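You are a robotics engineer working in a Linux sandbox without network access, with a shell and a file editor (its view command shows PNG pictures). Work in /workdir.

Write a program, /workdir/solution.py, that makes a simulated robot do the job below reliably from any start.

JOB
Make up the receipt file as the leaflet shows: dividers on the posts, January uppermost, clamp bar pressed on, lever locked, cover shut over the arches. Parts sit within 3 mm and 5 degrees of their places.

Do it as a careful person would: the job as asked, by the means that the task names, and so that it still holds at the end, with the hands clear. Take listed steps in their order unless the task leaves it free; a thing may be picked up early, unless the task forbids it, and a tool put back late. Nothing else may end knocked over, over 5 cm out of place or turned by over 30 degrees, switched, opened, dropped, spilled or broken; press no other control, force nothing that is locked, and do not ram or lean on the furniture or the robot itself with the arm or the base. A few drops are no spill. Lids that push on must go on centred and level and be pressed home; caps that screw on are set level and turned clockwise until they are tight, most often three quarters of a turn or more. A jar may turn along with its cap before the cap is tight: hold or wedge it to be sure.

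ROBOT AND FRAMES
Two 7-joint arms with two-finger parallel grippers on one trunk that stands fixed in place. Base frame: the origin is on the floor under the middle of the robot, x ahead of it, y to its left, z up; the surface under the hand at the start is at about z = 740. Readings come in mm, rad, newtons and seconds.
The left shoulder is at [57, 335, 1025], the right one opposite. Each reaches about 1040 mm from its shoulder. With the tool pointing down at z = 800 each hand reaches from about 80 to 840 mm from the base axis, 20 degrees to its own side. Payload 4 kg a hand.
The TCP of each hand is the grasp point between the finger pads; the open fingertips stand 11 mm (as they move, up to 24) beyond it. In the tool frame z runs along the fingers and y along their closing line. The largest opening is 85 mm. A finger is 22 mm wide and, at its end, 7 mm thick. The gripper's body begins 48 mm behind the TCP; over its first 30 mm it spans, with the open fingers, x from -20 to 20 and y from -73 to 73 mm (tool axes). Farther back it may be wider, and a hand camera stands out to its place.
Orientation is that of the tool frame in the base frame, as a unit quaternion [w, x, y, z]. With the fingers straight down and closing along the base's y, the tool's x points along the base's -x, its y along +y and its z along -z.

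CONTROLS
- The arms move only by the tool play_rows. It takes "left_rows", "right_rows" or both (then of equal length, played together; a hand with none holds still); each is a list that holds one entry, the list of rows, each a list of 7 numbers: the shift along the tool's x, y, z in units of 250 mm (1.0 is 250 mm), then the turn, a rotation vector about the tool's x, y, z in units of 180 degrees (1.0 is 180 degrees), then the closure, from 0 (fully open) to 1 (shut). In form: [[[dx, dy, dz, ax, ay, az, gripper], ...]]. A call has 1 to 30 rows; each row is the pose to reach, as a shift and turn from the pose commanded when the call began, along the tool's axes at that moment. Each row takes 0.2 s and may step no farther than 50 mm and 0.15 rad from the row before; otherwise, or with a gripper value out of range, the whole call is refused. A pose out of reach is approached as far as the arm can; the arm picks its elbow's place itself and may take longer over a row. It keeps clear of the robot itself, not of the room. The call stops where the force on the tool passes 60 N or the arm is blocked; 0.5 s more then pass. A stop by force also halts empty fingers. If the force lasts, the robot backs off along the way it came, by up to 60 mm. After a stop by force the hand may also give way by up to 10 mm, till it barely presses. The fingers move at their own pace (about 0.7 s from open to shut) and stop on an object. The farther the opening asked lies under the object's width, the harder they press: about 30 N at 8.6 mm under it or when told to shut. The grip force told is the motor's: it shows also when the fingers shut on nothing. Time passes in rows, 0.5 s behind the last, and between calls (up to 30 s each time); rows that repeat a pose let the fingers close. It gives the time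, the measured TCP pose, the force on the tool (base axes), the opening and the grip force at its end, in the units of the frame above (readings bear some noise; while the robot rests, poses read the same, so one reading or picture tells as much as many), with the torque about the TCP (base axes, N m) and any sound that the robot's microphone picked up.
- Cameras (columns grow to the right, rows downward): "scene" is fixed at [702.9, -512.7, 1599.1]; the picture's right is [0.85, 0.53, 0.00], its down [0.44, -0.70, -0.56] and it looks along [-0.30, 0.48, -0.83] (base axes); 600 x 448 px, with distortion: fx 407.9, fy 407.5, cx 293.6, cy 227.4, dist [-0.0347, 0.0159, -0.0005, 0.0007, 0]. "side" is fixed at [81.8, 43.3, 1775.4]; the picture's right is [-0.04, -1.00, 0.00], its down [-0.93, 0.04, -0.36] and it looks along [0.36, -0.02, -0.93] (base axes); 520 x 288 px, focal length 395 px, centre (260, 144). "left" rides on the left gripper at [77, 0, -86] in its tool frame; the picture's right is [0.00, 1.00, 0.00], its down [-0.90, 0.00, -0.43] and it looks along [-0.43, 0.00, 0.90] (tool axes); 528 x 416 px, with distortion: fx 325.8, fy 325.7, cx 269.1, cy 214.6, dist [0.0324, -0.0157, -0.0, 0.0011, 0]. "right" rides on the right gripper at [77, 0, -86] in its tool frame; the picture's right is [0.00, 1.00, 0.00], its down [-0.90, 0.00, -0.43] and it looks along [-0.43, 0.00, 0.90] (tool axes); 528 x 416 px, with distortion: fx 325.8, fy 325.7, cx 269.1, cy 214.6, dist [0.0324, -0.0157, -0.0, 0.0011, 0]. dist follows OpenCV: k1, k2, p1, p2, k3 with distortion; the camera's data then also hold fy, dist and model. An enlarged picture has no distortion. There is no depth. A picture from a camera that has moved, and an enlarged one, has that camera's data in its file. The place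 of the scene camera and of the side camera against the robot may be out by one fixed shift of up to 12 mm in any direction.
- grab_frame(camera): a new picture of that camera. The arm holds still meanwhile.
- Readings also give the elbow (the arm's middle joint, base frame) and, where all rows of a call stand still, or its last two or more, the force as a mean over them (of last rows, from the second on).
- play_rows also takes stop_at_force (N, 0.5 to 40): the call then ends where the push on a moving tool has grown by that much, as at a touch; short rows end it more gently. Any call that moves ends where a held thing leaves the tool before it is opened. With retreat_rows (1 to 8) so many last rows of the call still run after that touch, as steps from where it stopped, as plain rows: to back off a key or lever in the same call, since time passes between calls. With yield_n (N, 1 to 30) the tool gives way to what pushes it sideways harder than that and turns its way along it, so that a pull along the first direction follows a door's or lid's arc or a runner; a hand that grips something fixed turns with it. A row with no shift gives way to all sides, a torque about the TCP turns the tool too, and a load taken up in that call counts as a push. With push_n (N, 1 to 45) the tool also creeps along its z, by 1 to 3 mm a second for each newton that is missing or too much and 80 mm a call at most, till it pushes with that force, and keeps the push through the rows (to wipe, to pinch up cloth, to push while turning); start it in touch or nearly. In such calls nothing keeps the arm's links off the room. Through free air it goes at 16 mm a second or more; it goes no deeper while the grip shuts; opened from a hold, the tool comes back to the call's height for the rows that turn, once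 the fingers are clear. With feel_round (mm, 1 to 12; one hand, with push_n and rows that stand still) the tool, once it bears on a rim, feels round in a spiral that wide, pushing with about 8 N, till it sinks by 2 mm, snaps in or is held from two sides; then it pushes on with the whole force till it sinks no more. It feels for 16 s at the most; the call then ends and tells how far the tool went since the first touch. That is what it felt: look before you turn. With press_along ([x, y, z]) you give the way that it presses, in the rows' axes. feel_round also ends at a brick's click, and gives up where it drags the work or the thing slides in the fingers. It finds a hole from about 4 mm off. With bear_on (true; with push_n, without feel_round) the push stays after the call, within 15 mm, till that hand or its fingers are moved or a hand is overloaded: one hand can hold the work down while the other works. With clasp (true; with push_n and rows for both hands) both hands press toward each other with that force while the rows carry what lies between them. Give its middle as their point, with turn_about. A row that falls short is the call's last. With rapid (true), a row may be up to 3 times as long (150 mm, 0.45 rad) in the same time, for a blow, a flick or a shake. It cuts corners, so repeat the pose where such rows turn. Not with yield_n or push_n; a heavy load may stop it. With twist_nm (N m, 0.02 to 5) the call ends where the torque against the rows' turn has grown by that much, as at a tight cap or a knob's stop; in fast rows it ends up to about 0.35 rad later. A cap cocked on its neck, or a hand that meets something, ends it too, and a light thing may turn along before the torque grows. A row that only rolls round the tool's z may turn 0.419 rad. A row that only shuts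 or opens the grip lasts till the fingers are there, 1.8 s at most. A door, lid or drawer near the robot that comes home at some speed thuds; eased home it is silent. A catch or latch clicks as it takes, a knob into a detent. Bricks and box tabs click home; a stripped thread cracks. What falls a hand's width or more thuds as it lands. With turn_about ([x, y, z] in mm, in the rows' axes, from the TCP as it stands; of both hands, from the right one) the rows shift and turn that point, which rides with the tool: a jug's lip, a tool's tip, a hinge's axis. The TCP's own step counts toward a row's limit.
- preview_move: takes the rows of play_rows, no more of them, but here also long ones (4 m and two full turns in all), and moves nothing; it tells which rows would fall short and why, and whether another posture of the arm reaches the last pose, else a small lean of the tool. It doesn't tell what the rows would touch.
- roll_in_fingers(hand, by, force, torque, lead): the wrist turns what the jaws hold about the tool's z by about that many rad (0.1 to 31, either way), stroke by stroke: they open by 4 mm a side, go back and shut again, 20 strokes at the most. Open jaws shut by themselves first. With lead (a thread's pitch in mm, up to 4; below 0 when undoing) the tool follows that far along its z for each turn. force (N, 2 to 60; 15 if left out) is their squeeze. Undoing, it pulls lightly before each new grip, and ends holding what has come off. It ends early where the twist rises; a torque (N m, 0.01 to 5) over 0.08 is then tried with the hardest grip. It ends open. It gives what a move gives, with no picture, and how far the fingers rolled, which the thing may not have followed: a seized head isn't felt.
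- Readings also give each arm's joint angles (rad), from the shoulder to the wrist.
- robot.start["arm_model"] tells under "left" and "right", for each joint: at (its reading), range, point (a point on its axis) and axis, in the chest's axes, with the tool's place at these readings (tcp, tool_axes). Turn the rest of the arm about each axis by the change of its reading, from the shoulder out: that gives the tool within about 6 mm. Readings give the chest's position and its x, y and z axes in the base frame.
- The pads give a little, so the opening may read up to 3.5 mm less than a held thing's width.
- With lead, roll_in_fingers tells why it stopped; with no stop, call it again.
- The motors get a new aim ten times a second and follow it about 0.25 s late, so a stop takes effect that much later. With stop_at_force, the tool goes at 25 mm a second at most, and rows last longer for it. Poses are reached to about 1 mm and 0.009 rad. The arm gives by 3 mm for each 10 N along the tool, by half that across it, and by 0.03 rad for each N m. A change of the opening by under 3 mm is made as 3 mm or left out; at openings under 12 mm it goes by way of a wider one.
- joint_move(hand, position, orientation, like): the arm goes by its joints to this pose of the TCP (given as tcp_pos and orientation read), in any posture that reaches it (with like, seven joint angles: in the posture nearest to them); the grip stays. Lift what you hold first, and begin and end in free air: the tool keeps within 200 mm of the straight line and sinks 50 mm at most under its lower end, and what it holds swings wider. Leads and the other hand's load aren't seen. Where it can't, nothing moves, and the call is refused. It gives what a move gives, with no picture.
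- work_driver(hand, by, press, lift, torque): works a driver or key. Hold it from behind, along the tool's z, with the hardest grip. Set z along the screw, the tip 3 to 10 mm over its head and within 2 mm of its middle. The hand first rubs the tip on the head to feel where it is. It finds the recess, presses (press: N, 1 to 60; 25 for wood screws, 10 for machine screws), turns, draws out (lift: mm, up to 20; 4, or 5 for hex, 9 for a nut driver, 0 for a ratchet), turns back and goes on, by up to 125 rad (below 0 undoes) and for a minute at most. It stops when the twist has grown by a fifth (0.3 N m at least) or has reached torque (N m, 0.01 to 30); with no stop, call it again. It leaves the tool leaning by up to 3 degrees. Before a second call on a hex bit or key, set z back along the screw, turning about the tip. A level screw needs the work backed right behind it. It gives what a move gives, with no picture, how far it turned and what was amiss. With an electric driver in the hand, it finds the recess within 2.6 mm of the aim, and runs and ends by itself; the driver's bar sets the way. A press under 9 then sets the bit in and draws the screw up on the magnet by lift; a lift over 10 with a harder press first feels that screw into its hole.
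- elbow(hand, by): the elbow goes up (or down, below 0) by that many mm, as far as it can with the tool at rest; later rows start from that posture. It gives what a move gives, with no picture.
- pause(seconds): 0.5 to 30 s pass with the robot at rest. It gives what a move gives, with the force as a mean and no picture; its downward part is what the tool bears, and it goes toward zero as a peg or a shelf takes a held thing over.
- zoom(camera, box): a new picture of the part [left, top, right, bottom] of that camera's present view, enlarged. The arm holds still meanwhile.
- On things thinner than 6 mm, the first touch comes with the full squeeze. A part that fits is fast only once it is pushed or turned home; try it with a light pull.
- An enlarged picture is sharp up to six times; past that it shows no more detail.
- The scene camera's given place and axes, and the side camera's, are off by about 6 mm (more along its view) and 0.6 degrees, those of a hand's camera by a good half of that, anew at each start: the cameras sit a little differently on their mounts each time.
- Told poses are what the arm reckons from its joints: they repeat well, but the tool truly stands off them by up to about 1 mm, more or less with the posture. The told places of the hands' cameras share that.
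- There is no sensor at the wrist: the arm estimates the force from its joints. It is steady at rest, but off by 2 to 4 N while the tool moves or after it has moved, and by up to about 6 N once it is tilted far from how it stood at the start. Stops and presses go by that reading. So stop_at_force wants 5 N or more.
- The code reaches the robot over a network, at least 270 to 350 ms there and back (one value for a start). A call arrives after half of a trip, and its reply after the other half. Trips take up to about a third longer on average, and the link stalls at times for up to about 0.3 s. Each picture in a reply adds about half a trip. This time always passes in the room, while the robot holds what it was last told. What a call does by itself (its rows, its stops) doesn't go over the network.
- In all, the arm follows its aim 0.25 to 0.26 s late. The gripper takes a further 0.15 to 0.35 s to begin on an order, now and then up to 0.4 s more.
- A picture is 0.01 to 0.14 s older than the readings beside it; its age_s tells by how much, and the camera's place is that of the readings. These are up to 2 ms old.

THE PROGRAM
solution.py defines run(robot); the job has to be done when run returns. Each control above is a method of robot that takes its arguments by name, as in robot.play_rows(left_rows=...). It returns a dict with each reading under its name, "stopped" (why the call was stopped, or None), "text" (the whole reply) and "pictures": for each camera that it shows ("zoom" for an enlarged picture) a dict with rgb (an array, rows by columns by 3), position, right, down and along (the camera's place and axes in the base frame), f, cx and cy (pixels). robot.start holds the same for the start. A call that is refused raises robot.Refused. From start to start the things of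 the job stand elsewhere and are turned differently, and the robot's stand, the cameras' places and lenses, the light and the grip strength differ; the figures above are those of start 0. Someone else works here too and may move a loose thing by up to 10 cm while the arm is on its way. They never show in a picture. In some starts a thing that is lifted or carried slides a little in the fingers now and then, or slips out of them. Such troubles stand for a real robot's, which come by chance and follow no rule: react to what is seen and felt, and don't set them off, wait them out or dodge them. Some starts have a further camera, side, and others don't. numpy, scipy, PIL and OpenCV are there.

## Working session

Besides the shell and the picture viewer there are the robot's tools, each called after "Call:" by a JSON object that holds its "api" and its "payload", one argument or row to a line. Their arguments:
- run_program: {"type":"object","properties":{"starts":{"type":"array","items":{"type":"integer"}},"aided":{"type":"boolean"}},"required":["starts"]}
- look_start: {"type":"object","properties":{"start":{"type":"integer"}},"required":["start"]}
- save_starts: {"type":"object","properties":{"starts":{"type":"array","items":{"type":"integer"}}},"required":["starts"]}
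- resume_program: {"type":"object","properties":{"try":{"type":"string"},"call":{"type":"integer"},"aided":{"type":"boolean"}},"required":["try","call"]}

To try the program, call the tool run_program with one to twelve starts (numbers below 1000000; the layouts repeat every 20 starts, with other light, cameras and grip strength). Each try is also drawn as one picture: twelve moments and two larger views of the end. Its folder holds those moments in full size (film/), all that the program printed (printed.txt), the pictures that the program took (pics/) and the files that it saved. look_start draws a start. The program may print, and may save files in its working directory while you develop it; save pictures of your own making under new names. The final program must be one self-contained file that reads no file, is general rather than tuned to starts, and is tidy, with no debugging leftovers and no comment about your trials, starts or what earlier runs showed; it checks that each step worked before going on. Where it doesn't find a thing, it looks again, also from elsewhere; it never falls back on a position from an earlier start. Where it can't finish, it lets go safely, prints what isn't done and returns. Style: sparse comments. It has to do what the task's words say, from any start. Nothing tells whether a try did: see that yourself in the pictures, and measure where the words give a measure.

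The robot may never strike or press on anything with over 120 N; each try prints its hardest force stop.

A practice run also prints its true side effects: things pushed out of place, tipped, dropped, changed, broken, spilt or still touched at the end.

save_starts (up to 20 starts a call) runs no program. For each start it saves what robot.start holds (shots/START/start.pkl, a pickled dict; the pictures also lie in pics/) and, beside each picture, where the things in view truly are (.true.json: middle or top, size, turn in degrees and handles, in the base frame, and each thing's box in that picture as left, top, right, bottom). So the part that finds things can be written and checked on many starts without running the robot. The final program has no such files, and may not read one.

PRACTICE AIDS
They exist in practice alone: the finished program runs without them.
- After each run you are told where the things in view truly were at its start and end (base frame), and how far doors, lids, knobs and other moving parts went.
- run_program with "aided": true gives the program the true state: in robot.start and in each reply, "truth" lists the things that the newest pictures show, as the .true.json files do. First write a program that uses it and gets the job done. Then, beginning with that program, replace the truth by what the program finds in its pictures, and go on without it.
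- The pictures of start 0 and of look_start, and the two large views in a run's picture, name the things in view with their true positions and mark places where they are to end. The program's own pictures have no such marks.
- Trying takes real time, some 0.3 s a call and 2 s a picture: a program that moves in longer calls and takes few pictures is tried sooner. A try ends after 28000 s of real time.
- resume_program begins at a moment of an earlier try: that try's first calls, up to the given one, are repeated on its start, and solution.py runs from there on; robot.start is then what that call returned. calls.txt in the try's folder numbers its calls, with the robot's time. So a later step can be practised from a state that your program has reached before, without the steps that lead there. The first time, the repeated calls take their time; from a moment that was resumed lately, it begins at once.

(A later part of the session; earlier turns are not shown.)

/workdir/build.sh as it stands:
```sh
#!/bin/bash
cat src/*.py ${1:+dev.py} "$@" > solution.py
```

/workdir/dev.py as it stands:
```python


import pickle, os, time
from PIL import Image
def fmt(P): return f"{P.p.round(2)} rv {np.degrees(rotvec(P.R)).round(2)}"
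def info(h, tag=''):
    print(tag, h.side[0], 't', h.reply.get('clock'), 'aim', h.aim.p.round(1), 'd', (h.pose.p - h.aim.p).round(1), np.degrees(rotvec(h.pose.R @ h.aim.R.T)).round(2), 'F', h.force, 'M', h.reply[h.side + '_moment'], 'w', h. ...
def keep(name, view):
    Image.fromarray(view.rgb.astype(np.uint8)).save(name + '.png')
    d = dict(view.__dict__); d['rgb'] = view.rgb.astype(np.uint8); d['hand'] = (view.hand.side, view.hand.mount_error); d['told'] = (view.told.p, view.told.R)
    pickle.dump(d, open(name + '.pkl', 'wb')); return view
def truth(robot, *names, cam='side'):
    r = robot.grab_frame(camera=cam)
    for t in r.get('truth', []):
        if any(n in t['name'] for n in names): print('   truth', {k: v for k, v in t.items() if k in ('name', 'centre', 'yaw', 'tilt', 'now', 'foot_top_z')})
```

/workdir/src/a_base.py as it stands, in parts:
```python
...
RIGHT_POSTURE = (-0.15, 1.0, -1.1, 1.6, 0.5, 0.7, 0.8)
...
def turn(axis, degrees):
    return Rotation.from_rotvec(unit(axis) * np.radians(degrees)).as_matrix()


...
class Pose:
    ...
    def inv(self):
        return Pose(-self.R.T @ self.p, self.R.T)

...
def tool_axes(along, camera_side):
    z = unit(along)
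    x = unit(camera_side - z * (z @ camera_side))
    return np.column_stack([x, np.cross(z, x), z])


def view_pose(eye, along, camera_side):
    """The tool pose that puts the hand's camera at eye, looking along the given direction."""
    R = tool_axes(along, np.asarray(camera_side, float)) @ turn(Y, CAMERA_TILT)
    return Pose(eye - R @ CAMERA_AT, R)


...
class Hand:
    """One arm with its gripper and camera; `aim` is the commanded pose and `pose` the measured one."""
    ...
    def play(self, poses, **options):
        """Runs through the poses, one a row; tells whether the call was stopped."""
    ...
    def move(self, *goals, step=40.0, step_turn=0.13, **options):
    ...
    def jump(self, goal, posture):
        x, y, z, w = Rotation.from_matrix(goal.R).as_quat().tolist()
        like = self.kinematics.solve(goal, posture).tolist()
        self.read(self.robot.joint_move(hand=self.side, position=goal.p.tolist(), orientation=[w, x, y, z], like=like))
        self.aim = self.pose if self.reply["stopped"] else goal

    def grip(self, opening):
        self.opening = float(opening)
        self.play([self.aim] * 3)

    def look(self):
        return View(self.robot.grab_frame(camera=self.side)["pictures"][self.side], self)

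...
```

```bash
cd /workdir; ./build.sh d2.py; cat mont.py; ls runs/008_start0 runs/008_start0/* | head -60
```

```text
import sys
from PIL import Image
out, cols, *fs = sys.argv[1:]
sc=1.0
if ':' in cols: cols,sc=cols.split(':'); sc=float(sc)
cols=int(cols)
ims=[Image.open(f).convert('RGB') for f in fs]
ims=[i.resize((int(i.width*sc),int(i.height*sc)),Image.LANCZOS) for i in ims]
w=max(i.width for i in ims);h=max(i.height for i in ims)
W=Image.new('RGB',(w*cols,h*((len(ims)+cols-1)//cols)))
for k,i in enumerate(ims): W.paste(i,((k%cols)*w,(k//cols)*h))
W.save(out)
runs/008_start0/calls.txt
runs/008_start0/d0.pkl
runs/008_start0/d0.png
runs/008_start0/d1.pkl
runs/008_start0/d1.png
runs/008_start0/d2.pkl
runs/008_start0/d2.png
runs/008_start0/d3.pkl
runs/008_start0/d3.png
runs/008_start0/d4.pkl
runs/008_start0/d4.png
runs/008_start0/d5.pkl
runs/008_start0/d5.png
runs/008_start0/d6.pkl
runs/008_start0/d6.png
runs/008_start0/d7.pkl
runs/008_start0/d7.png
runs/008_start0/d8.pkl
runs/008_start0/d8.png
runs/008_start0/film.png
runs/008_start0/h0.pkl
runs/008_start0/h0.png
runs/008_start0/h1.pkl
runs/008_start0/h1.png
runs/008_start0/h2.pkl
runs/008_start0/h2.png
runs/008_start0/h3.pkl
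runs/008_start0/h3.png
runs/008_start0/h4.pkl
runs/008_start0/h4.png
runs/008_start0/h5.pkl
runs/008_start0/h5.png
runs/008_start0/h6.pkl
runs/008_start0/h6.png
runs/008_start0/h7.pkl
runs/008_start0/h7.png
runs/008_start0/h8.pkl
runs/008_start0/h8.png
runs/008_start0/l_over.pkl
runs/008_start0/l_over.png
runs/008_start0/l_top.pkl
runs/008_start0/l_top.png
runs/008_start0/l_topz.pkl
runs/008_start0/l_topz.png
runs/008_start0/printed.txt
runs/008_start0/r_over.pkl
runs/008_start0/r_over.png
runs/008_start0/r_rack.pkl
runs/008_start0/r_rack.png
runs/008_start0/r_rackz.pkl
runs/008_start0/r_rackz.png
runs/008_start0/solution.py
runs/008_start0/stage.pkl
runs/008_start0/stage.png
runs/008_start0/start_left.pkl
runs/008_start0/start_left.png
runs/008_start0/start_right.pkl
runs/008_start0/start_right.png

runs/008_start0:
```

Call:
{"api": "run_program", "payload": {
  "starts": [0],
  "aided": true
}}

```text
start 0: the program ran to its end; ended at 33 s after 21 calls; force stops 1, the hardest at 82 N; side effects: rf march is still touched; rf may is still touched; picture: runs/009_start0/film.png
truly, at the start (base frame, mm): purple divider middle [535.0, 230.0, 822.0], turned -90.0 degrees; blue divider middle [601.0, 140.0, 822.0], turned -90.0 degrees; green divider middle [557.0, 200.0, 822.0], turned -90.0 degrees; pink divider middle [623.0, 110.0, 822.0], turned -90.0 degrees; orange divider middle [513.0, 260.0, 822.0], turned -90.0 degrees; yellow divider middle [579.0, 170.0, 822.0], turned -90.0 degrees; clamp bar middle [513.0, -116.0, 756.0], turned 168.0 degrees; receipt file lever middle [383.0, -6.0, 812.0], turned to 68.0 degrees (shut 0.0, open 68.0); receipt file front board middle [382.0, 248.0, 749.0], turned to -0.0 degrees (shut 101.0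, open 0.0); receipt file middle [382.0, -107.0, 774.0], turned -90.0 degrees; receipt file arches middle [382.0, 23.0, 787.0], turned to 24.0 degrees (shut 0.0, open 25.0); receipt file leaflet middle [787.0, -186.0, 873.0], turned -89.0 degrees; receipt file lower eyelet spring middle [380.0, 144.0, 750.0], slid to -0.0 (shut 0.0, open 2.0); filing board middle [465.0, 70.0, 758.0], turned -90.0 degrees; receipt file spine middle [386.0, 70.0, 749.0], turned to 0.0 degrees (shut 90.0, open 0.0)
truly, at the end (base frame, mm): purple divider middle [529.0, 234.0, 822.0], turned -89.0 degrees; blue divider middle [597.0, 157.0, 822.0], turned -89.0 degrees; green divider middle [554.0, 204.0, 822.0], turned -89.0 degrees; pink divider middle [626.0, 119.0, 822.0], turned -89.0 degrees; orange divider middle [512.0, 264.0, 822.0], turned -89.0 degrees; yellow divider middle [575.0, 175.0, 822.0], turned -89.0 degrees; clamp bar middle [514.0, -113.0, 756.0], turned 170.0 degrees; receipt file front board middle [377.0, 245.0, 749.0], turned to -0.0 degrees (shut 101.0, open 0.0); filing board middle [463.0, 72.0, 758.0], turned -89.0 degrees; receipt file lower eyelet spring middle [377.0, 141.0, 750.0], slid to -0.0 (shut 0.0, open 2.0); receipt file arches middle [381.0, 20.0, 787.0], turned to 24.0 degrees (shut 0.0, open 25.0); receipt file lever middle [382.0, -9.0, 812.0], turned to 68.0 degrees (shut 0.0, open 68.0); receipt file spine middle [384.0, 67.0, 749.0], turned to 0.0 degrees (shut 90.0, open 0.0); receipt file middle [384.0, -110.0, 774.0], turned -89.0 degrees; receipt file leaflet middle [787.0, -186.0, 873.0], turned -89.0 degrees
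truly, parts that move: receipt file lever turns from 0 (shut) to 68 (open) degrees: 68 at the start, 68 to 68 on the way, 68 at the end; receipt file front board turns from 101 (shut) to 0 (open) degrees: -0 at the start, -0 to 0.5 on the way, -0 at the end; receipt file arches turns from 0 (shut) to 25 (open) degrees: 24 at the start, 24 to 24 on the way, 24 at the end; receipt file lower eyelet spring slides from 0 (shut) to 2 (open) mm: -0 at the start, -0 to -0 on the way, -0 at the end; receipt file spine turns from 90 (shut) to 0 (open) degrees: 0 at the start, 0 to 0 on the way, 0 at the end
 r t 3.7 aim [599.8  42.9 833.2] d [0. 0. 0.] [0. 0. 0.] F [-6.3 -0.8  1.2] M [0.29, -0.18, 0.14] w 86.1 stopped (right hand): the force on the tool passed its limit
[[ 1.          0.          0.        ]
 [ 0.         -0.9961947  -0.08715574]
 [ 0.          0.08715574 -0.9961947 ]]
 l t 14.1 aim [382.  351.5 824.7] d [-0.5  0.1  0.2] [-0.16  0.12  0.11] F [ 0.6  1.1 -0.6] M [-0.2, 0.14, -0.09] w 85.2 
[-0.78   0.602 -0.867  2.189  0.63   0.637 -0.524]
 l t 16.7 aim [382.  351.5 769.7] d [ 0.3 -0.  -0.3] [ 0.19 -0.34  0.01] F [-1.8  0.8 -1.3] M [-0.06, -0.28, 0.02] w 85.2 
touch l t 19.9 aim [382.  351.3 762.7] d [0. 0. 0.] [0. 0. 0.] F [-1.3 -0.1 -0.8] M [-0.07, -0.12, -0.05] w 85.2 stopped in row 6 (left hand): the force on the tool changed 
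[ 8.0000e-02  4.1483e+02 -1.8400e+00]
 l t 21.7 aim [382.  351.5 763.3] d [ 0.5 -0.  -0.4] [-0.04  0.11 -0.  ] F [-0.5  0.5 -1.3] M [-0.2, -0.03, -0.21] w 85.2 
[  0.47 414.97  -1.8 ]
push l t 23.7 aim [382.  343.  763.3] d [ 0.4  0.5 -0.3] [-0.04  0.11 -0.  ] F [-1.   2.5 -0.6] M [-0.07, 0.14, -0.05] w 85.2 
[ 3.7000e-01  4.0697e+02 -1.7000e+00]
   truth {'name': 'receipt file front board', 'centre': [377.0, 245.0, 749.0], 'now': -0.0}
   truth {'name': 'filing board', 'centre': [463.0, 72.0, 758.0], 'yaw': -89.0, 'tilt': 0, 'foot_top_z': [740.0, 776.0]}
lift l t 26.1 aim [382.  342.5 765.8] d [ 0.6  0.5 -0.3] [-0.04  0.12  0.11] F [-1.9  2.8 -1. ] M [-0.05, -0.09, -0.19] w 85.2 
[  0.49 406.47   0.8 ]
   truth {'name': 'receipt file front board', 'centre': [378.0, 245.0, 750.0], 'now': 0.5}
   truth {'name': 'filing board', 'centre': [463.0, 72.0, 758.0], 'yaw': -89.0, 'tilt': 0, 'foot_top_z': [740.0, 776.0]}
lift l t 28.8 aim [382.  342.1 770.8] d [ 0.4  0.4 -0.1] [-0.16  0.11 -0.  ] F [-1.1  1.6 -2.1] M [-0.25, -0.15, -0.01] w 85.2 
[3.7000e-01 4.0594e+02 5.9100e+00]
   truth {'name': 'receipt file front board', 'centre': [377.0, 245.0, 749.0], 'now': -0.0}
   truth {'name': 'filing board', 'centre': [463.0, 72.0, 758.0], 'yaw': -89.0, 'tilt': 0, 'foot_top_z': [740.0, 776.0]}
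lift l t 32.2 aim [382.  341.2 782.8] d [ 0.8  0.5 -0.5] [-0.04  0.11 -0.  ] F [-1.4  1.4 -1.7] M [-0.18, -0.15, -0.21] w 85.2 
[  0.77 405.17  17.6 ]
   truth {'name': 'receipt file front board', 'centre': [377.0, 245.0, 749.0], 'now': -0.0}
   truth {'name': 'filing board', 'centre': [463.0, 72.0, 758.0], 'yaw': -89.0, 'tilt': 0, 'foot_top_z': [740.0, 776.0]}
```

```bash
cd /workdir
cat > d3.py <<'E'

def run(robot):
    L, R = Hand(robot, 'left'), Hand(robot, 'right')
    F = Pose([382, -22, 750])
    TIP = np.array([0, -42.6, 11])
    R.jump(F @ view_pose([40, -170, 420], -Z, Y), RIGHT_POSTURE); info(R)
    R.grip(0)
    hold = F @ Pose([130, -200, 21], tool_axes(-Z, Y))
    R.move(hold + 100 * Z, hold + 8 * Z); R.move(hold + -5 * Z, step=3, stop_at_force=6); info(R)
    R.play([R.aim] * 3, push_n=20, bear_on=True); info(R, 'bear')
    def finger(tip, tilt, up=0):
        T = turn(X, -tilt) @ tool_axes(-Z, X)
        return F @ Pose(np.array(tip) - T @ (TIP - up * Z), T)
    def tip(): return (F.inv() @ L.pose @ TIP).round(2)
    x = 30
    L.jump(finger([x, 415, 200], 5), (-0.9, 0.7, -1.2, 1.8, 0.6, 1.2, 0.0)); info(L); print(L.joints)
    L.move(finger([x, 413, 5], 5)); info(L)
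    L.move(finger([x, 413, -6], 5), step=2, stop_at_force=5); info(L, 'touch'); print(tip())
    z = tip()[2]
    L.move(finger([x, 400, z], 5), step=2, stop_at_force=8); info(L, 'edge'); print(tip())
    y = tip()[1]
    keep('a0', L.look())
    radius = y - 127 - 1.5
    def arc(a):
        tilt = np.interp(a, [0, 1, 25, 60, 101], [5, 5, 30, 20, -5])
        up = np.interp(a, [0, 25, 45, 101], [1, 1, 14, 14])
        slack = np.interp(a, [0, 25, 45], [0, 0, 1.5])
        return finger([x, 127 + (radius + slack) * np.cos(np.radians(a)), z + 1 + (radius + slack) * np.sin(np.radians(a))], tilt, up)
    L.move(arc(0)); info(L, 'push'); print(tip())
    for i, (a0, a1) in enumerate([(0, 3), (3, 12), (12, 25), (25, 45), (45, 75), (75, 101)]):
        L.play([arc(a) for a in np.linspace(a0, a1, 12)[1:]]); info(L, f'lift {a1}'); print(tip(), L.joints)
        truth(robot, 'front board', 'spine', 'filing board'); keep(f'a{i+1}', L.look())
    L.move(L.aim + 8 * Y, L.aim + 8 * Y + 50 * Z); info(L)
    truth(robot, 'front board', 'spine', 'filing board')
    R.move(R.aim + 60 * Z); info(R)
    L.move(L.aim + 150 * Y); keep('a7', L.look())
    truth(robot, 'front board', 'spine', 'filing board')
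E
./build.sh d3.py
```

```text
(no output)
```

Call:
{"api": "run_program", "payload": {
  "starts": [0],
  "aided": true
}}

```text
start 0: the program ran to its end; ended at 63 s after 35 calls; force stops 0; side effects: none; picture: runs/010_start0/film.png
truly, at the start (base frame, mm): purple divider middle [535.0, 230.0, 822.0], turned -90.0 degrees; blue divider middle [601.0, 140.0, 822.0], turned -90.0 degrees; green divider middle [557.0, 200.0, 822.0], turned -90.0 degrees; pink divider middle [623.0, 110.0, 822.0], turned -90.0 degrees; orange divider middle [513.0, 260.0, 822.0], turned -90.0 degrees; yellow divider middle [579.0, 170.0, 822.0], turned -90.0 degrees; clamp bar middle [513.0, -116.0, 756.0], turned 168.0 degrees; receipt file lever middle [383.0, -6.0, 812.0], turned to 68.0 degrees (shut 0.0, open 68.0); receipt file front board middle [382.0, 248.0, 749.0], turned to -0.0 degrees (shut 101.0, open 0.0); receipt file middle [382.0, -107.0, 774.0], turned -90.0 degrees; receipt file arches middle [382.0, 23.0, 787.0], turned to 24.0 degrees (shut 0.0, open 25.0); receipt file leaflet middle [787.0, -186.0, 873.0], turned -89.0 degrees; receipt file lower eyelet spring middle [380.0, 144.0, 750.0], slid to -0.0 (shut 0.0, open 2.0); filing board middle [465.0, 70.0, 758.0], turned -90.0 degrees; receipt file spine middle [386.0, 70.0, 749.0], turned to 0.0 degrees (shut 90.0, open 0.0)
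truly, at the end (base frame, mm): purple divider middle [536.0, 230.0, 822.0], turned -90.0 degrees; blue divider middle [602.0, 140.0, 822.0], turned -90.0 degrees; green divider middle [558.0, 200.0, 822.0], turned -90.0 degrees; pink divider middle [624.0, 110.0, 822.0], turned -90.0 degrees; orange divider middle [514.0, 260.0, 822.0], turned -90.0 degrees; yellow divider middle [580.0, 170.0, 822.0], turned -90.0 degrees; clamp bar middle [514.0, -116.0, 756.0], turned 168.0 degrees; receipt file middle [382.0, -117.0, 774.0], turned -90.0 degrees; receipt file lever middle [383.0, -16.0, 812.0], turned to 68.0 degrees (shut 0.0, open 68.0); receipt file leaflet middle [787.0, -186.0, 873.0], turned -89.0 degrees; receipt file arches middle [382.0, 13.0, 787.0], turned to 24.0 degrees (shut 0.0, open 25.0); filing board middle [466.0, 70.0, 758.0], turned -90.0 degrees; receipt file spine middle [386.0, 60.0, 749.0], turned to 0.0 degrees (shut 90.0, open 0.0); receipt file front board middle [383.0, 238.0, 749.0], turned to -0.0 degrees (shut 101.0, open 0.0)
truly, parts that move: receipt file lever turns from 0 (shut) to 68 (open) degrees: 68 at the start, 68 to 68 on the way, 68 at the end; receipt file front board turns from 101 (shut) to 0 (open) degrees: -0 at the start, -0 to -0 on the way, -0 at the end; receipt file arches turns from 0 (shut) to 25 (open) degrees: 24 at the start, 24 to 24 on the way, 24 at the end; receipt file lower eyelet spring slides from 0 (shut) to 2 (open) mm: -0 at the start, -0 to -0 on the way, -0 at the end; receipt file spine turns from 90 (shut) to 0 (open) degrees: 0 at the start, 0 to 0 on the way, 0 at the end; receipt file upper eyelet spring slides from 0 (shut) to 2 (open) mm: 0 at the start, 0 to 0 on the way, 0 at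 the end
': [465.0, 70.0, 758.0], 'yaw': -90.0, 'tilt': 0, 'foot_top_z': [740.0, 776.0]}
   truth {'name': 'receipt file spine', 'centre': [386.0, 60.0, 749.0], 'now': 0.0}
lift 45 l t 47.0 aim [412.  258.3 957.4] d [ 0.   0.8 -0. ] [ 0.05  0.09 -0.14] F [-1.4  2.1 -1.3] M [-0.34, 0.0, -0.11] w 85.2 
[ 30.04 315.43 179.88] [-1.037  0.621 -1.316  1.941  0.223  0.944 -0.321]
   truth {'name': 'receipt file front board', 'centre': [383.0, 238.0, 749.0], 'now': -0.0}
   truth {'name': 'filing board', 'centre': [465.0, 70.0, 758.0], 'yaw': -90.0, 'tilt': 0, 'foot_top_z': [740.0, 776.0]}
   truth {'name': 'receipt file spine', 'centre': [386.0, 60.0, 749.0], 'now': 0.0}
lift 75 l t 51.1 aim [ 412.   133.4 1018.5] d [-0.2  0.9  0.3] [ 0.07 -0.11  0.01] F [-1.5  2.8  0. ] M [-0.41, -0.15, -0.09] w 85.2 
[ 29.83 196.09 250.02] [-0.457  0.421 -1.164  1.714  0.258  1.145 -0.744]
   truth {'name': 'receipt file spine', 'centre': [386.0, 60.0, 749.0], 'now': 0.0}
   truth {'name': 'filing board', 'centre': [465.0, 70.0, 758.0], 'yaw': -90.0, 'tilt': 0, 'foot_top_z': [740.0, 776.0]}
   truth {'name': 'receipt file front board', 'centre': [383.0, 238.0, 749.0], 'now': -0.0}
lift 101 l t 55.1 aim [ 412.    10.6 1011. ] d [-1.   0.9  0.7] [ 0.16 -0.12  0.11] F [-0.7  2.6 -0.3] M [-0.25, 0.0, -0.15] w 85.2 
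[ 28.93  76.92 254.57] [ 0.278  0.621 -0.901  1.342  0.517  1.484 -1.169]
   truth {'name': 'receipt file spine', 'centre': [386.0, 60.0, 749.0], 'now': 0.0}
   truth {'name': 'filing board', 'centre': [465.0, 70.0, 758.0], 'yaw': -90.0, 'tilt': 0, 'foot_top_z': [740.0, 776.0]}
   truth {'name': 'receipt file front board', 'centre': [383.0, 238.0, 749.0], 'now': -0.0}
 l t 58.6 aim [ 412.    18.6 1061. ] d [0.4 0.6 0.1] [ 0.04 -0.12  0.11] F [-1.7  1.6 -0.6] M [-0.1, -0.29, -0.09] w 85.2 
   truth {'name': 'filing board', 'centre': [466.0, 70.0, 758.0], 'yaw': -90.0, 'tilt': 0, 'foot_top_z': [740.0, 776.0]}
   truth {'name': 'receipt file spine', 'centre': [386.0, 60.0, 749.0], 'now': 0.0}
   truth {'name': 'receipt file front board', 'centre': [383.0, 238.0, 749.0], 'now': -0.0}
 r t 60.5 aim [ 512.2 -221.9  822.2] d [0. 0. 0.] [0. 0. 0.] F [-1.1  0.7  0.9] M [-0.05, -0.07, 0.02] w 0.0 
   truth {'name': 'filing board', 'centre': [466.0, 70.0, 758.0], 'yaw': -90.0, 'tilt': 0, 'foot_top_z': [740.0, 776.0]}
   truth {'name': 'receipt file spine', 'centre': [386.0, 60.0, 749.0], 'now': 0.0}
   truth {'name': 'receipt file front board', 'centre': [383.0, 238.0, 749.0], 'now': -0.0}
```

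```bash
cd /workdir; head -30 runs/010_start0/printed.txt; python mont.py tmp/m.png 3 runs/010_start0/a0.png runs/010_start0/a1.png runs/010_start0/a2.png
```

```text
 r t 5.2 aim [ 422.  -224.5 1059.2] d [-0.1 -0.4 -0.2] [ 0.08  0.1  -0.06] F [ 0.2  2.8 -1.9] M [-0.11, 0.13, -0.13] w 85.2 
 r t 12.5 aim [ 512.  -221.6  771.9] d [0. 0. 0.] [0. 0. 0.] F [0.6 1.  0.9] M [-0.01, 0.17, 0.02] w 0.0 stopped in row 6 (right hand): the force on the tool changed
bear r t 13.9 aim [ 512.  -221.6  771.9] d [ 0.1 -0.2 -0.1] [ 0.   -0.16  0.  ] F [-4.5 -1.5 20.7] M [-0.02, 0.33, 0.0] w 0.0 
 l t 23.5 aim [412.  351.5 964.7] d [-0.4  0.6  0.3] [-0.16 -0.36 -0.33] F [-1.3  0.7  0.4] M [0.15, -0.11, -0.03] w 85.2 
[-0.983  0.419 -1.134  1.888  0.332  1.077 -0.269]
 l t 25.5 aim [412.  349.5 769.7] d [-0.3 -0.3  0. ] [-0.16 -0.22  0.12] F [-0.8  2.1  1. ] M [-0.27, 0.01, -0.09] w 85.2 
touch l t 27.6 aim [411.5 349.5 762.7] d [0. 0. 0.] [0. 0. 0.] F [-0.5  2.1  0.3] M [-0.24, -0.06, -0.07] w 85.2 stopped in row 7 (left hand): the force on the tool changed 
[ 29.38 413.06  -1.75]
edge l t 30.1 aim [412.  336.5 762.9] d [ 0.1  0.5 -0. ] [-0.04  0.11 -0.  ] F [-0.1  3.   0.4] M [-0.42, -0.01, -0.21] w 85.2 
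[ 30.07 400.47  -1.8 ]
push l t 31.9 aim [412.  335.4 762.9] d [0.2 1.3 0.1] [-0.04  0.12  0.11] F [-0.5  4.3  0. ] M [-0.36, -0.06, -0.24] w 85.2 
[ 30.09 400.17  -1.7 ]
lift 3 l t 34.9 aim [412.  335.6 778.7] d [ 0.2  0.2 -0.2] [-0.14 -0.11  0.12] F [-0.9  0.7 -1.6] M [-0.14, -0.05, -0.15] w 85.2 
[ 30.14 398.68  12.23] [-0.635  0.73  -0.723  2.136  0.703  0.529 -0.581]
   truth {'name': 'receipt file front board', 'centre': [383.0, 238.0, 749.0], 'now': -0.0}
   truth {'name': 'filing board', 'centre': [465.0, 70.0, 758.0], 'yaw': -90.0, 'tilt': 0, 'foot_top_z': [740.0, 776.0]}
   truth {'name': 'receipt file spine', 'centre': [386.0, 60.0, 749.0], 'now': 0.0}
lift 12 l t 38.9 aim [412.  333.  827.5] d [-0.1  0.8  0.2] [ 0.02  0.11 -0.02] F [-0.7  0.2 -2.5] M [-0.09, 0.02, -0.23] w 85.2 
[ 29.87 393.55  55.09] [-0.913  0.749 -0.976  2.075  0.51   0.679 -0.335]
   truth {'name': 'receipt file front board', 'centre': [383.0, 238.0, 749.0], 'now': -0.0}
   truth {'name': 'filing board', 'centre': [465.0, 70.0, 758.0], 'yaw': -90.0, 'tilt': 0, 'foot_top_z': [740.0, 776.0]}
   truth {'name': 'receipt file spine', 'centre': [386.0, 60.0, 749.0], 'now': 0.0}
lift 25 l t 43.0 aim [412.  319.6 894.1] d [-0.1  0.   0.2] [-0.13 -0.19  0.17] F [-1.3  2.2 -2.4] M [-0.57, -0.08, -0.2] w 85.2 
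[ 29.91 372.92 113.4 ] [-1.159  0.826 -1.229  1.986  0.319  0.864 -0.157]
   truth {'name': 'receipt file front board', 'centre': [383.0, 238.0, 749.0], 'now': -0.0}
   truth {'name': 'filing board', 'centre': [465.0, 70.0, 758.0], 'yaw': -90.0, 'tilt': 0, 'foot_top_z': [740.0, 776.0]}
   truth {'name': 'receipt file spine', 'centre': [386.0, 60.0, 749.0], 'now': 0.0}
lift 45 l t 47.0 aim [412.  258.3 957.4] d [ 0.   0.8 -0. ] [ 0.05  0.09 -0.14] F [-1.4  2.1 -1.3] M [-0.34, 0.0, -0.11] w 85.2 
[ 30.04 315.43 179.88] [-1.037  0.621 -1.316  1.941  0.223  0.944 -0.321]
   truth {'name': 'receipt file front board', 'centre': [383.0, 238.0, 749.0], 'now': -0.0}
```

View /workdir/runs/010_start0/film.png

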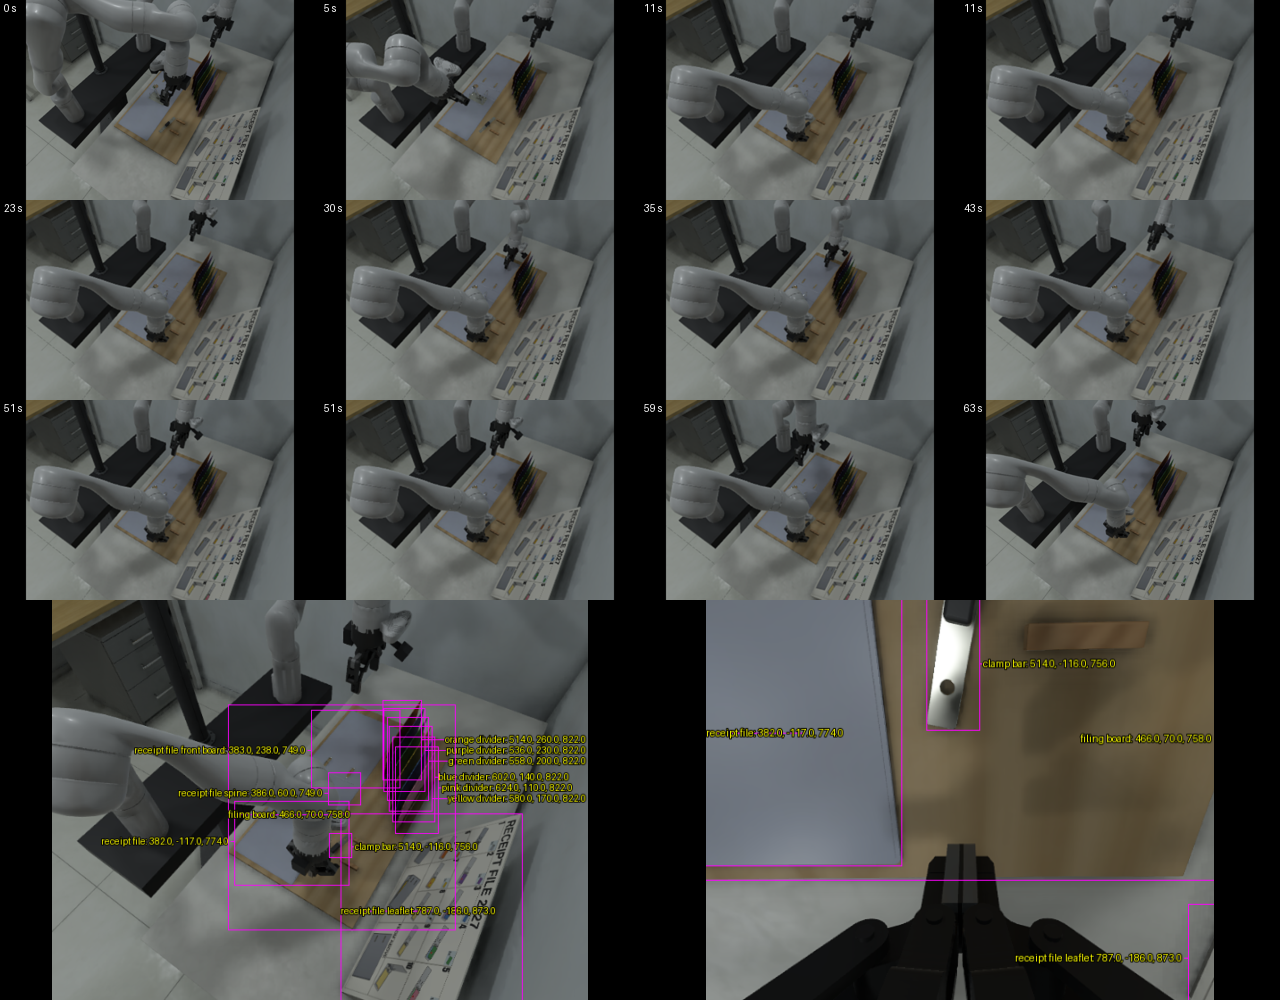

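```bash
cd /workdir
sed -i 's/hold = F @ Pose(\[130, -200, 21\]/hold = F @ Pose([0, -150, 23]/; s/x = 30/x = 0/' d3.py; ./build.sh d3.py
```

```text
(no output)
```

Call:
{"api": "run_program", "payload": {
  "starts": [0],
  "aided": true
}}

```text
start 0: the program ran to its end; ended at 62 s after 35 calls; force stops 0; side effects: none; picture: runs/011_start0/film.png
truly, at the start (base frame, mm): purple divider middle [535.0, 230.0, 822.0], turned -90.0 degrees; blue divider middle [601.0, 140.0, 822.0], turned -90.0 degrees; green divider middle [557.0, 200.0, 822.0], turned -90.0 degrees; pink divider middle [623.0, 110.0, 822.0], turned -90.0 degrees; orange divider middle [513.0, 260.0, 822.0], turned -90.0 degrees; yellow divider middle [579.0, 170.0, 822.0], turned -90.0 degrees; clamp bar middle [513.0, -116.0, 756.0], turned 168.0 degrees; receipt file lever middle [383.0, -6.0, 812.0], turned to 68.0 degrees (shut 0.0, open 68.0); receipt file front board middle [382.0, 248.0, 749.0], turned to -0.0 degrees (shut 101.0, open 0.0); receipt file middle [382.0, -107.0, 774.0], turned -90.0 degrees; receipt file arches middle [382.0, 23.0, 787.0], turned to 24.0 degrees (shut 0.0, open 25.0); receipt file leaflet middle [787.0, -186.0, 873.0], turned -89.0 degrees; receipt file lower eyelet spring middle [380.0, 144.0, 750.0], slid to -0.0 (shut 0.0, open 2.0); filing board middle [465.0, 70.0, 758.0], turned -90.0 degrees; receipt file spine middle [386.0, 70.0, 749.0], turned to 0.0 degrees (shut 90.0, open 0.0)
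truly, at the end (base frame, mm): purple divider middle [536.0, 230.0, 822.0], turned -90.0 degrees; blue divider middle [602.0, 140.0, 822.0], turned -90.0 degrees; green divider middle [558.0, 200.0, 822.0], turned -90.0 degrees; pink divider middle [624.0, 110.0, 822.0], turned -90.0 degrees; orange divider middle [514.0, 260.0, 822.0], turned -90.0 degrees; yellow divider middle [580.0, 170.0, 822.0], turned -90.0 degrees; clamp bar middle [513.0, -116.0, 756.0], turned 168.0 degrees; receipt file middle [383.0, -107.0, 774.0], turned -90.0 degrees; receipt file lever middle [383.0, -6.0, 812.0], turned to 68.0 degrees (shut 0.0, open 68.0); receipt file arches middle [383.0, 23.0, 787.0], turned to 24.0 degrees (shut 0.0, open 25.0); receipt file front board middle [382.0, 79.0, 890.0], turned to 100.7 degrees (shut 101.0, open 0.0); receipt file spine middle [386.0, 70.0, 749.0], turned to 0.0 degrees (shut 90.0, open 0.0); filing board middle [465.0, 70.0, 758.0], turned -90.0 degrees; receipt file leaflet middle [787.0, -186.0, 873.0], turned -89.0 degrees
truly, parts that move: receipt file lever turns from 0 (shut) to 68 (open) degrees: 68 at the start, 68 to 68 on the way, 68 at the end; receipt file front board turns from 101 (shut) to 0 (open) degrees: -0 at the start, -0 to 104.3 on the way, 100.7 at the end; receipt file arches turns from 0 (shut) to 25 (open) degrees: 24 at the start, 24 to 24 on the way, 24 at the end; receipt file lower eyelet spring slides from 0 (shut) to 2 (open) mm: -0 at the start, -0 to -0 on the way, -0 at the end; receipt file spine turns from 90 (shut) to 0 (open) degrees: 0 at the start, 0 to 0 on the way, 0 at the end
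: [386.0, 70.0, 749.0], 'now': -0.0}
   truth {'name': 'filing board', 'centre': [465.0, 70.0, 758.0], 'yaw': -90.0, 'tilt': 0, 'foot_top_z': [740.0, 776.0]}
lift 45 l t 45.9 aim [382.  264.6 963.7] d [0.8 8.5 5.6] [2.14 0.06 0.81] F [-3.6 21.7 15. ] M [0.67, 0.3, -0.16] w 85.5 
[2.8000e-01 3.3041e+02 1.9305e+02] [-1.169  0.548 -1.408  1.995  0.199  0.972 -0.309]
   truth {'name': 'receipt file front board', 'centre': [382.0, 209.0, 848.0], 'now': 43.6}
   truth {'name': 'receipt file spine', 'centre': [386.0, 70.0, 749.0], 'now': -0.0}
   truth {'name': 'filing board', 'centre': [465.0, 70.0, 758.0], 'yaw': -90.0, 'tilt': 0, 'foot_top_z': [740.0, 776.0]}
lift 75 l t 49.9 aim [ 382.   135.7 1027.1] d [1.3 0.7 4.9] [ 0.76 -0.06  0.58] F [-1.3  5.8 12.9] M [-0.02, 0.25, -0.02] w 83.2 
[  0.91 198.41 263.7 ] [-0.536  0.346 -1.237  1.754  0.206  1.162 -0.745]
   truth {'name': 'receipt file front board', 'centre': [382.0, 133.0, 889.0], 'now': 78.6}
   truth {'name': 'receipt file spine', 'centre': [386.0, 70.0, 749.0], 'now': -0.0}
   truth {'name': 'filing board', 'centre': [465.0, 70.0, 758.0], 'yaw': -90.0, 'tilt': 0, 'foot_top_z': [740.0, 776.0]}
lift 101 l t 54.1 aim [ 382.     8.9 1019.7] d [ 1.2 -1.8  4.5] [ 0.27 -0.24  0.33] F [2.1 0.7 9.2] M [-0.16, 0.18, -0.03] w 84.0 
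[  0.98  72.53 267.16] [ 0.291  0.585 -0.935  1.372  0.501  1.501 -1.225]
   truth {'name': 'receipt file front board', 'centre': [382.0, 70.0, 888.0], 'now': 104.3}
   truth {'name': 'receipt file spine', 'centre': [386.0, 70.0, 749.0], 'now': -0.0}
   truth {'name': 'filing board', 'centre': [465.0, 70.0, 758.0], 'yaw': -90.0, 'tilt': 0, 'foot_top_z': [740.0, 776.0]}
 l t 56.7 aim [ 382.    16.9 1069.7] d [ 0.7  0.5 -0. ] [-0.07 -0.12  0.22] F [-1.   0.2 -0.6] M [-0.18, -0.15, -0.22] w 85.2 
   truth {'name': 'receipt file front board', 'centre': [382.0, 78.0, 890.0], 'now': 100.7}
   truth {'name': 'receipt file spine', 'centre': [386.0, 70.0, 749.0], 'now': -0.0}
   truth {'name': 'filing board', 'centre': [465.0, 70.0, 758.0], 'yaw': -90.0, 'tilt': 0, 'foot_top_z': [740.0, 776.0]}
 r t 58.6 aim [ 382.  -172.5  826.8] d [0. 0. 0.] [0. 0. 0.] F [-0.3  1.2  1.1] M [-0.22, 0.06, 0.01] w 0.0 
   truth {'name': 'receipt file front board', 'centre': [382.0, 79.0, 890.0], 'now': 100.7}
   truth {'name': 'receipt file spine', 'centre': [386.0, 70.0, 749.0], 'now': 0.0}
   truth {'name': 'filing board', 'centre': [465.0, 70.0, 758.0], 'yaw': -90.0, 'tilt': 0, 'foot_top_z': [740.0, 776.0]}
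```

```bash
cd /workdir; cat runs/011_start0/printed.txt | grep -v "filing board"
```

```text
 r t 5.2 aim [ 422.  -224.5 1059.2] d [ 0.  -0.  -0.1] [ 0.08 -0.1   0.06] F [ 0.7  2.2 -1.7] M [0.01, 0.17, -0.06] w 85.2 
 r t 12.0 aim [ 381.8 -172.6  774.3] d [0. 0. 0.] [0. 0. 0.] F [ 0.3 -0.3  1.5] M [0.04, 0.1, -0.02] w 0.0 stopped in row 5 (right hand): the force on the tool changed
bear r t 13.4 aim [ 381.8 -172.6  774.3] d [ 0.   0.2 -0.2] [ 0.08 -0.08  0.  ] F [-3.2 -2.5 21.8] M [0.0, 0.15, -0.03] w 0.0 
 l t 22.9 aim [382.  351.5 964.7] d [-0.3  0.5 -0.2] [-0.16 -0.01 -0.34] F [-1.   1.5  0.3] M [-0.22, -0.01, -0.02] w 85.2 
[-1.094  0.358 -1.201  1.967  0.281  1.051 -0.22 ]
 l t 24.9 aim [382.  349.5 769.7] d [-0.4 -0.1  0.2] [-0.16 -0.01 -0.34] F [0.5 1.3 0.5] M [-0.12, 0.18, 0.04] w 85.2 
touch l t 27.0 aim [381.2 350.6 762.9] d [0. 0. 0.] [0. 0. 0.] F [-0.4  0.5  0.5] M [0.13, -0.08, -0.01] w 85.2 stopped in row 7 (left hand): the force on the tool changed 
[ -0.55 414.07  -1.8 ]
edge l t 29.0 aim [382.2 345.9 762.8] d [0. 0. 0.] [0. 0. 0.] F [-1.8  3.8 -1.2] M [-0.3, -0.16, -0.02] w 85.2 stopped in row 6 (left hand): the force on the tool changed 
[ 3.700e-01  4.094e+02 -1.820e+00]
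push l t 30.8 aim [382.  344.3 762.9] d [ 0.6  1.5 -0.4] [ 0.41 -0.1   0.35] F [-1.8  6.8 -0.1] M [-0.19, -0.22, -0.02] w 85.2 
[ 3.7000e-01  4.0938e+02 -1.8700e+00]
lift 3 l t 33.8 aim [382.  344.5 779.1] d [ 0.1  1.5 -0.7] [0.32 0.14 0.34] F [ 0.7  4.4 -2.3] M [-0.05, -0.05, -0.35] w 85.2 
[-1.8000e-01  4.0901e+02  1.2460e+01] [-0.675  0.693 -0.712  2.227  0.735  0.476 -0.597]
   truth {'name': 'receipt file front board', 'centre': [382.0, 248.0, 757.0], 'now': 2.9}
   truth {'name': 'receipt file spine', 'centre': [386.0, 70.0, 749.0], 'now': -0.0}
lift 12 l t 37.8 aim [382.  341.7 829.3] d [ 0.1  1.2 -0.2] [ 0.13 -0.06  0.36] F [-0.5  4.  -1.8] M [-0.02, -0.03, -0.21] w 85.2 
[-1.1000e-01  4.0269e+02  5.6570e+01] [-0.997  0.712 -1.005  2.162  0.52   0.644 -0.326]
   truth {'name': 'receipt file front board', 'centre': [382.0, 245.0, 779.0], 'now': 11.8}
   truth {'name': 'receipt file spine', 'centre': [386.0, 70.0, 749.0], 'now': -0.0}
lift 25 l t 41.9 aim [382.  327.7 897.9] d [-0.1  1.2  0.3] [0.45 0.14 0.08] F [-2.9  5.3 -0.6] M [-0.26, 0.13, -0.24] w 85.2 
[-2.2000e-01  3.8254e+02  1.1762e+02] [-1.251  0.799 -1.276  2.053  0.319  0.871 -0.143]
   truth {'name': 'receipt file front board', 'centre': [382.0, 235.0, 809.0], 'now': 24.8}
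   truth {'name': 'receipt file spine', 'centre': [386.0, 70.0, 749.0], 'now': -0.0}
lift 45 l t 45.9 aim [382.  264.6 963.7] d [0.8 8.5 5.6] [2.14 0.06 0.81] F [-3.6 21.7 15. ] M [0.67, 0.3, -0.16] w 85.5 
[2.8000e-01 3.3041e+02 1.9305e+02] [-1.169  0.548 -1.408  1.995  0.199  0.972 -0.309]
   truth {'name': 'receipt file front board', 'centre': [382.0, 209.0, 848.0], 'now': 43.6}
   truth {'name': 'receipt file spine', 'centre': [386.0, 70.0, 749.0], 'now': -0.0}
lift 75 l t 49.9 aim [ 382.   135.7 1027.1] d [1.3 0.7 4.9] [ 0.76 -0.06  0.58] F [-1.3  5.8 12.9] M [-0.02, 0.25, -0.02] w 83.2 
[  0.91 198.41 263.7 ] [-0.536  0.346 -1.237  1.754  0.206  1.162 -0.745]
   truth {'name': 'receipt file front board', 'centre': [382.0, 133.0, 889.0], 'now': 78.6}
   truth {'name': 'receipt file spine', 'centre': [386.0, 70.0, 749.0], 'now': -0.0}
lift 101 l t 54.1 aim [ 382.     8.9 1019.7] d [ 1.2 -1.8  4.5] [ 0.27 -0.24  0.33] F [2.1 0.7 9.2] M [-0.16, 0.18, -0.03] w 84.0 
[  0.98  72.53 267.16] [ 0.291  0.585 -0.935  1.372  0.501  1.501 -1.225]
   truth {'name': 'receipt file front board', 'centre': [382.0, 70.0, 888.0], 'now': 104.3}
   truth {'name': 'receipt file spine', 'centre': [386.0, 70.0, 749.0], 'now': -0.0}
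 l t 56.7 aim [ 382.    16.9 1069.7] d [ 0.7  0.5 -0. ] [-0.07 -0.12  0.22] F [-1.   0.2 -0.6] M [-0.18, -0.15, -0.22] w 85.2 
   truth {'name': 'receipt file front board', 'centre': [382.0, 78.0, 890.0], 'now': 100.7}
   truth {'name': 'receipt file spine', 'centre': [386.0, 70.0, 749.0], 'now': -0.0}
 r t 58.6 aim [ 382.  -172.5  826.8] d [0. 0. 0.] [0. 0. 0.] F [-0.3  1.2  1.1] M [-0.22, 0.06, 0.01] w 0.0 
   truth {'name': 'receipt file front board', 'centre': [382.0, 79.0, 890.0], 'now': 100.7}
   truth {'name': 'receipt file spine', 'centre': [386.0, 70.0, 749.0], 'now': 0.0}
```

```bash
cd /workdir
python mont.py tmp/m.png 2:1.5 runs/008_start0/r_rack.png runs/008_start0/r_rackz.png runs/008_start0/l_top.png runs/008_start0/stage.png
```

```text
(no output)
```

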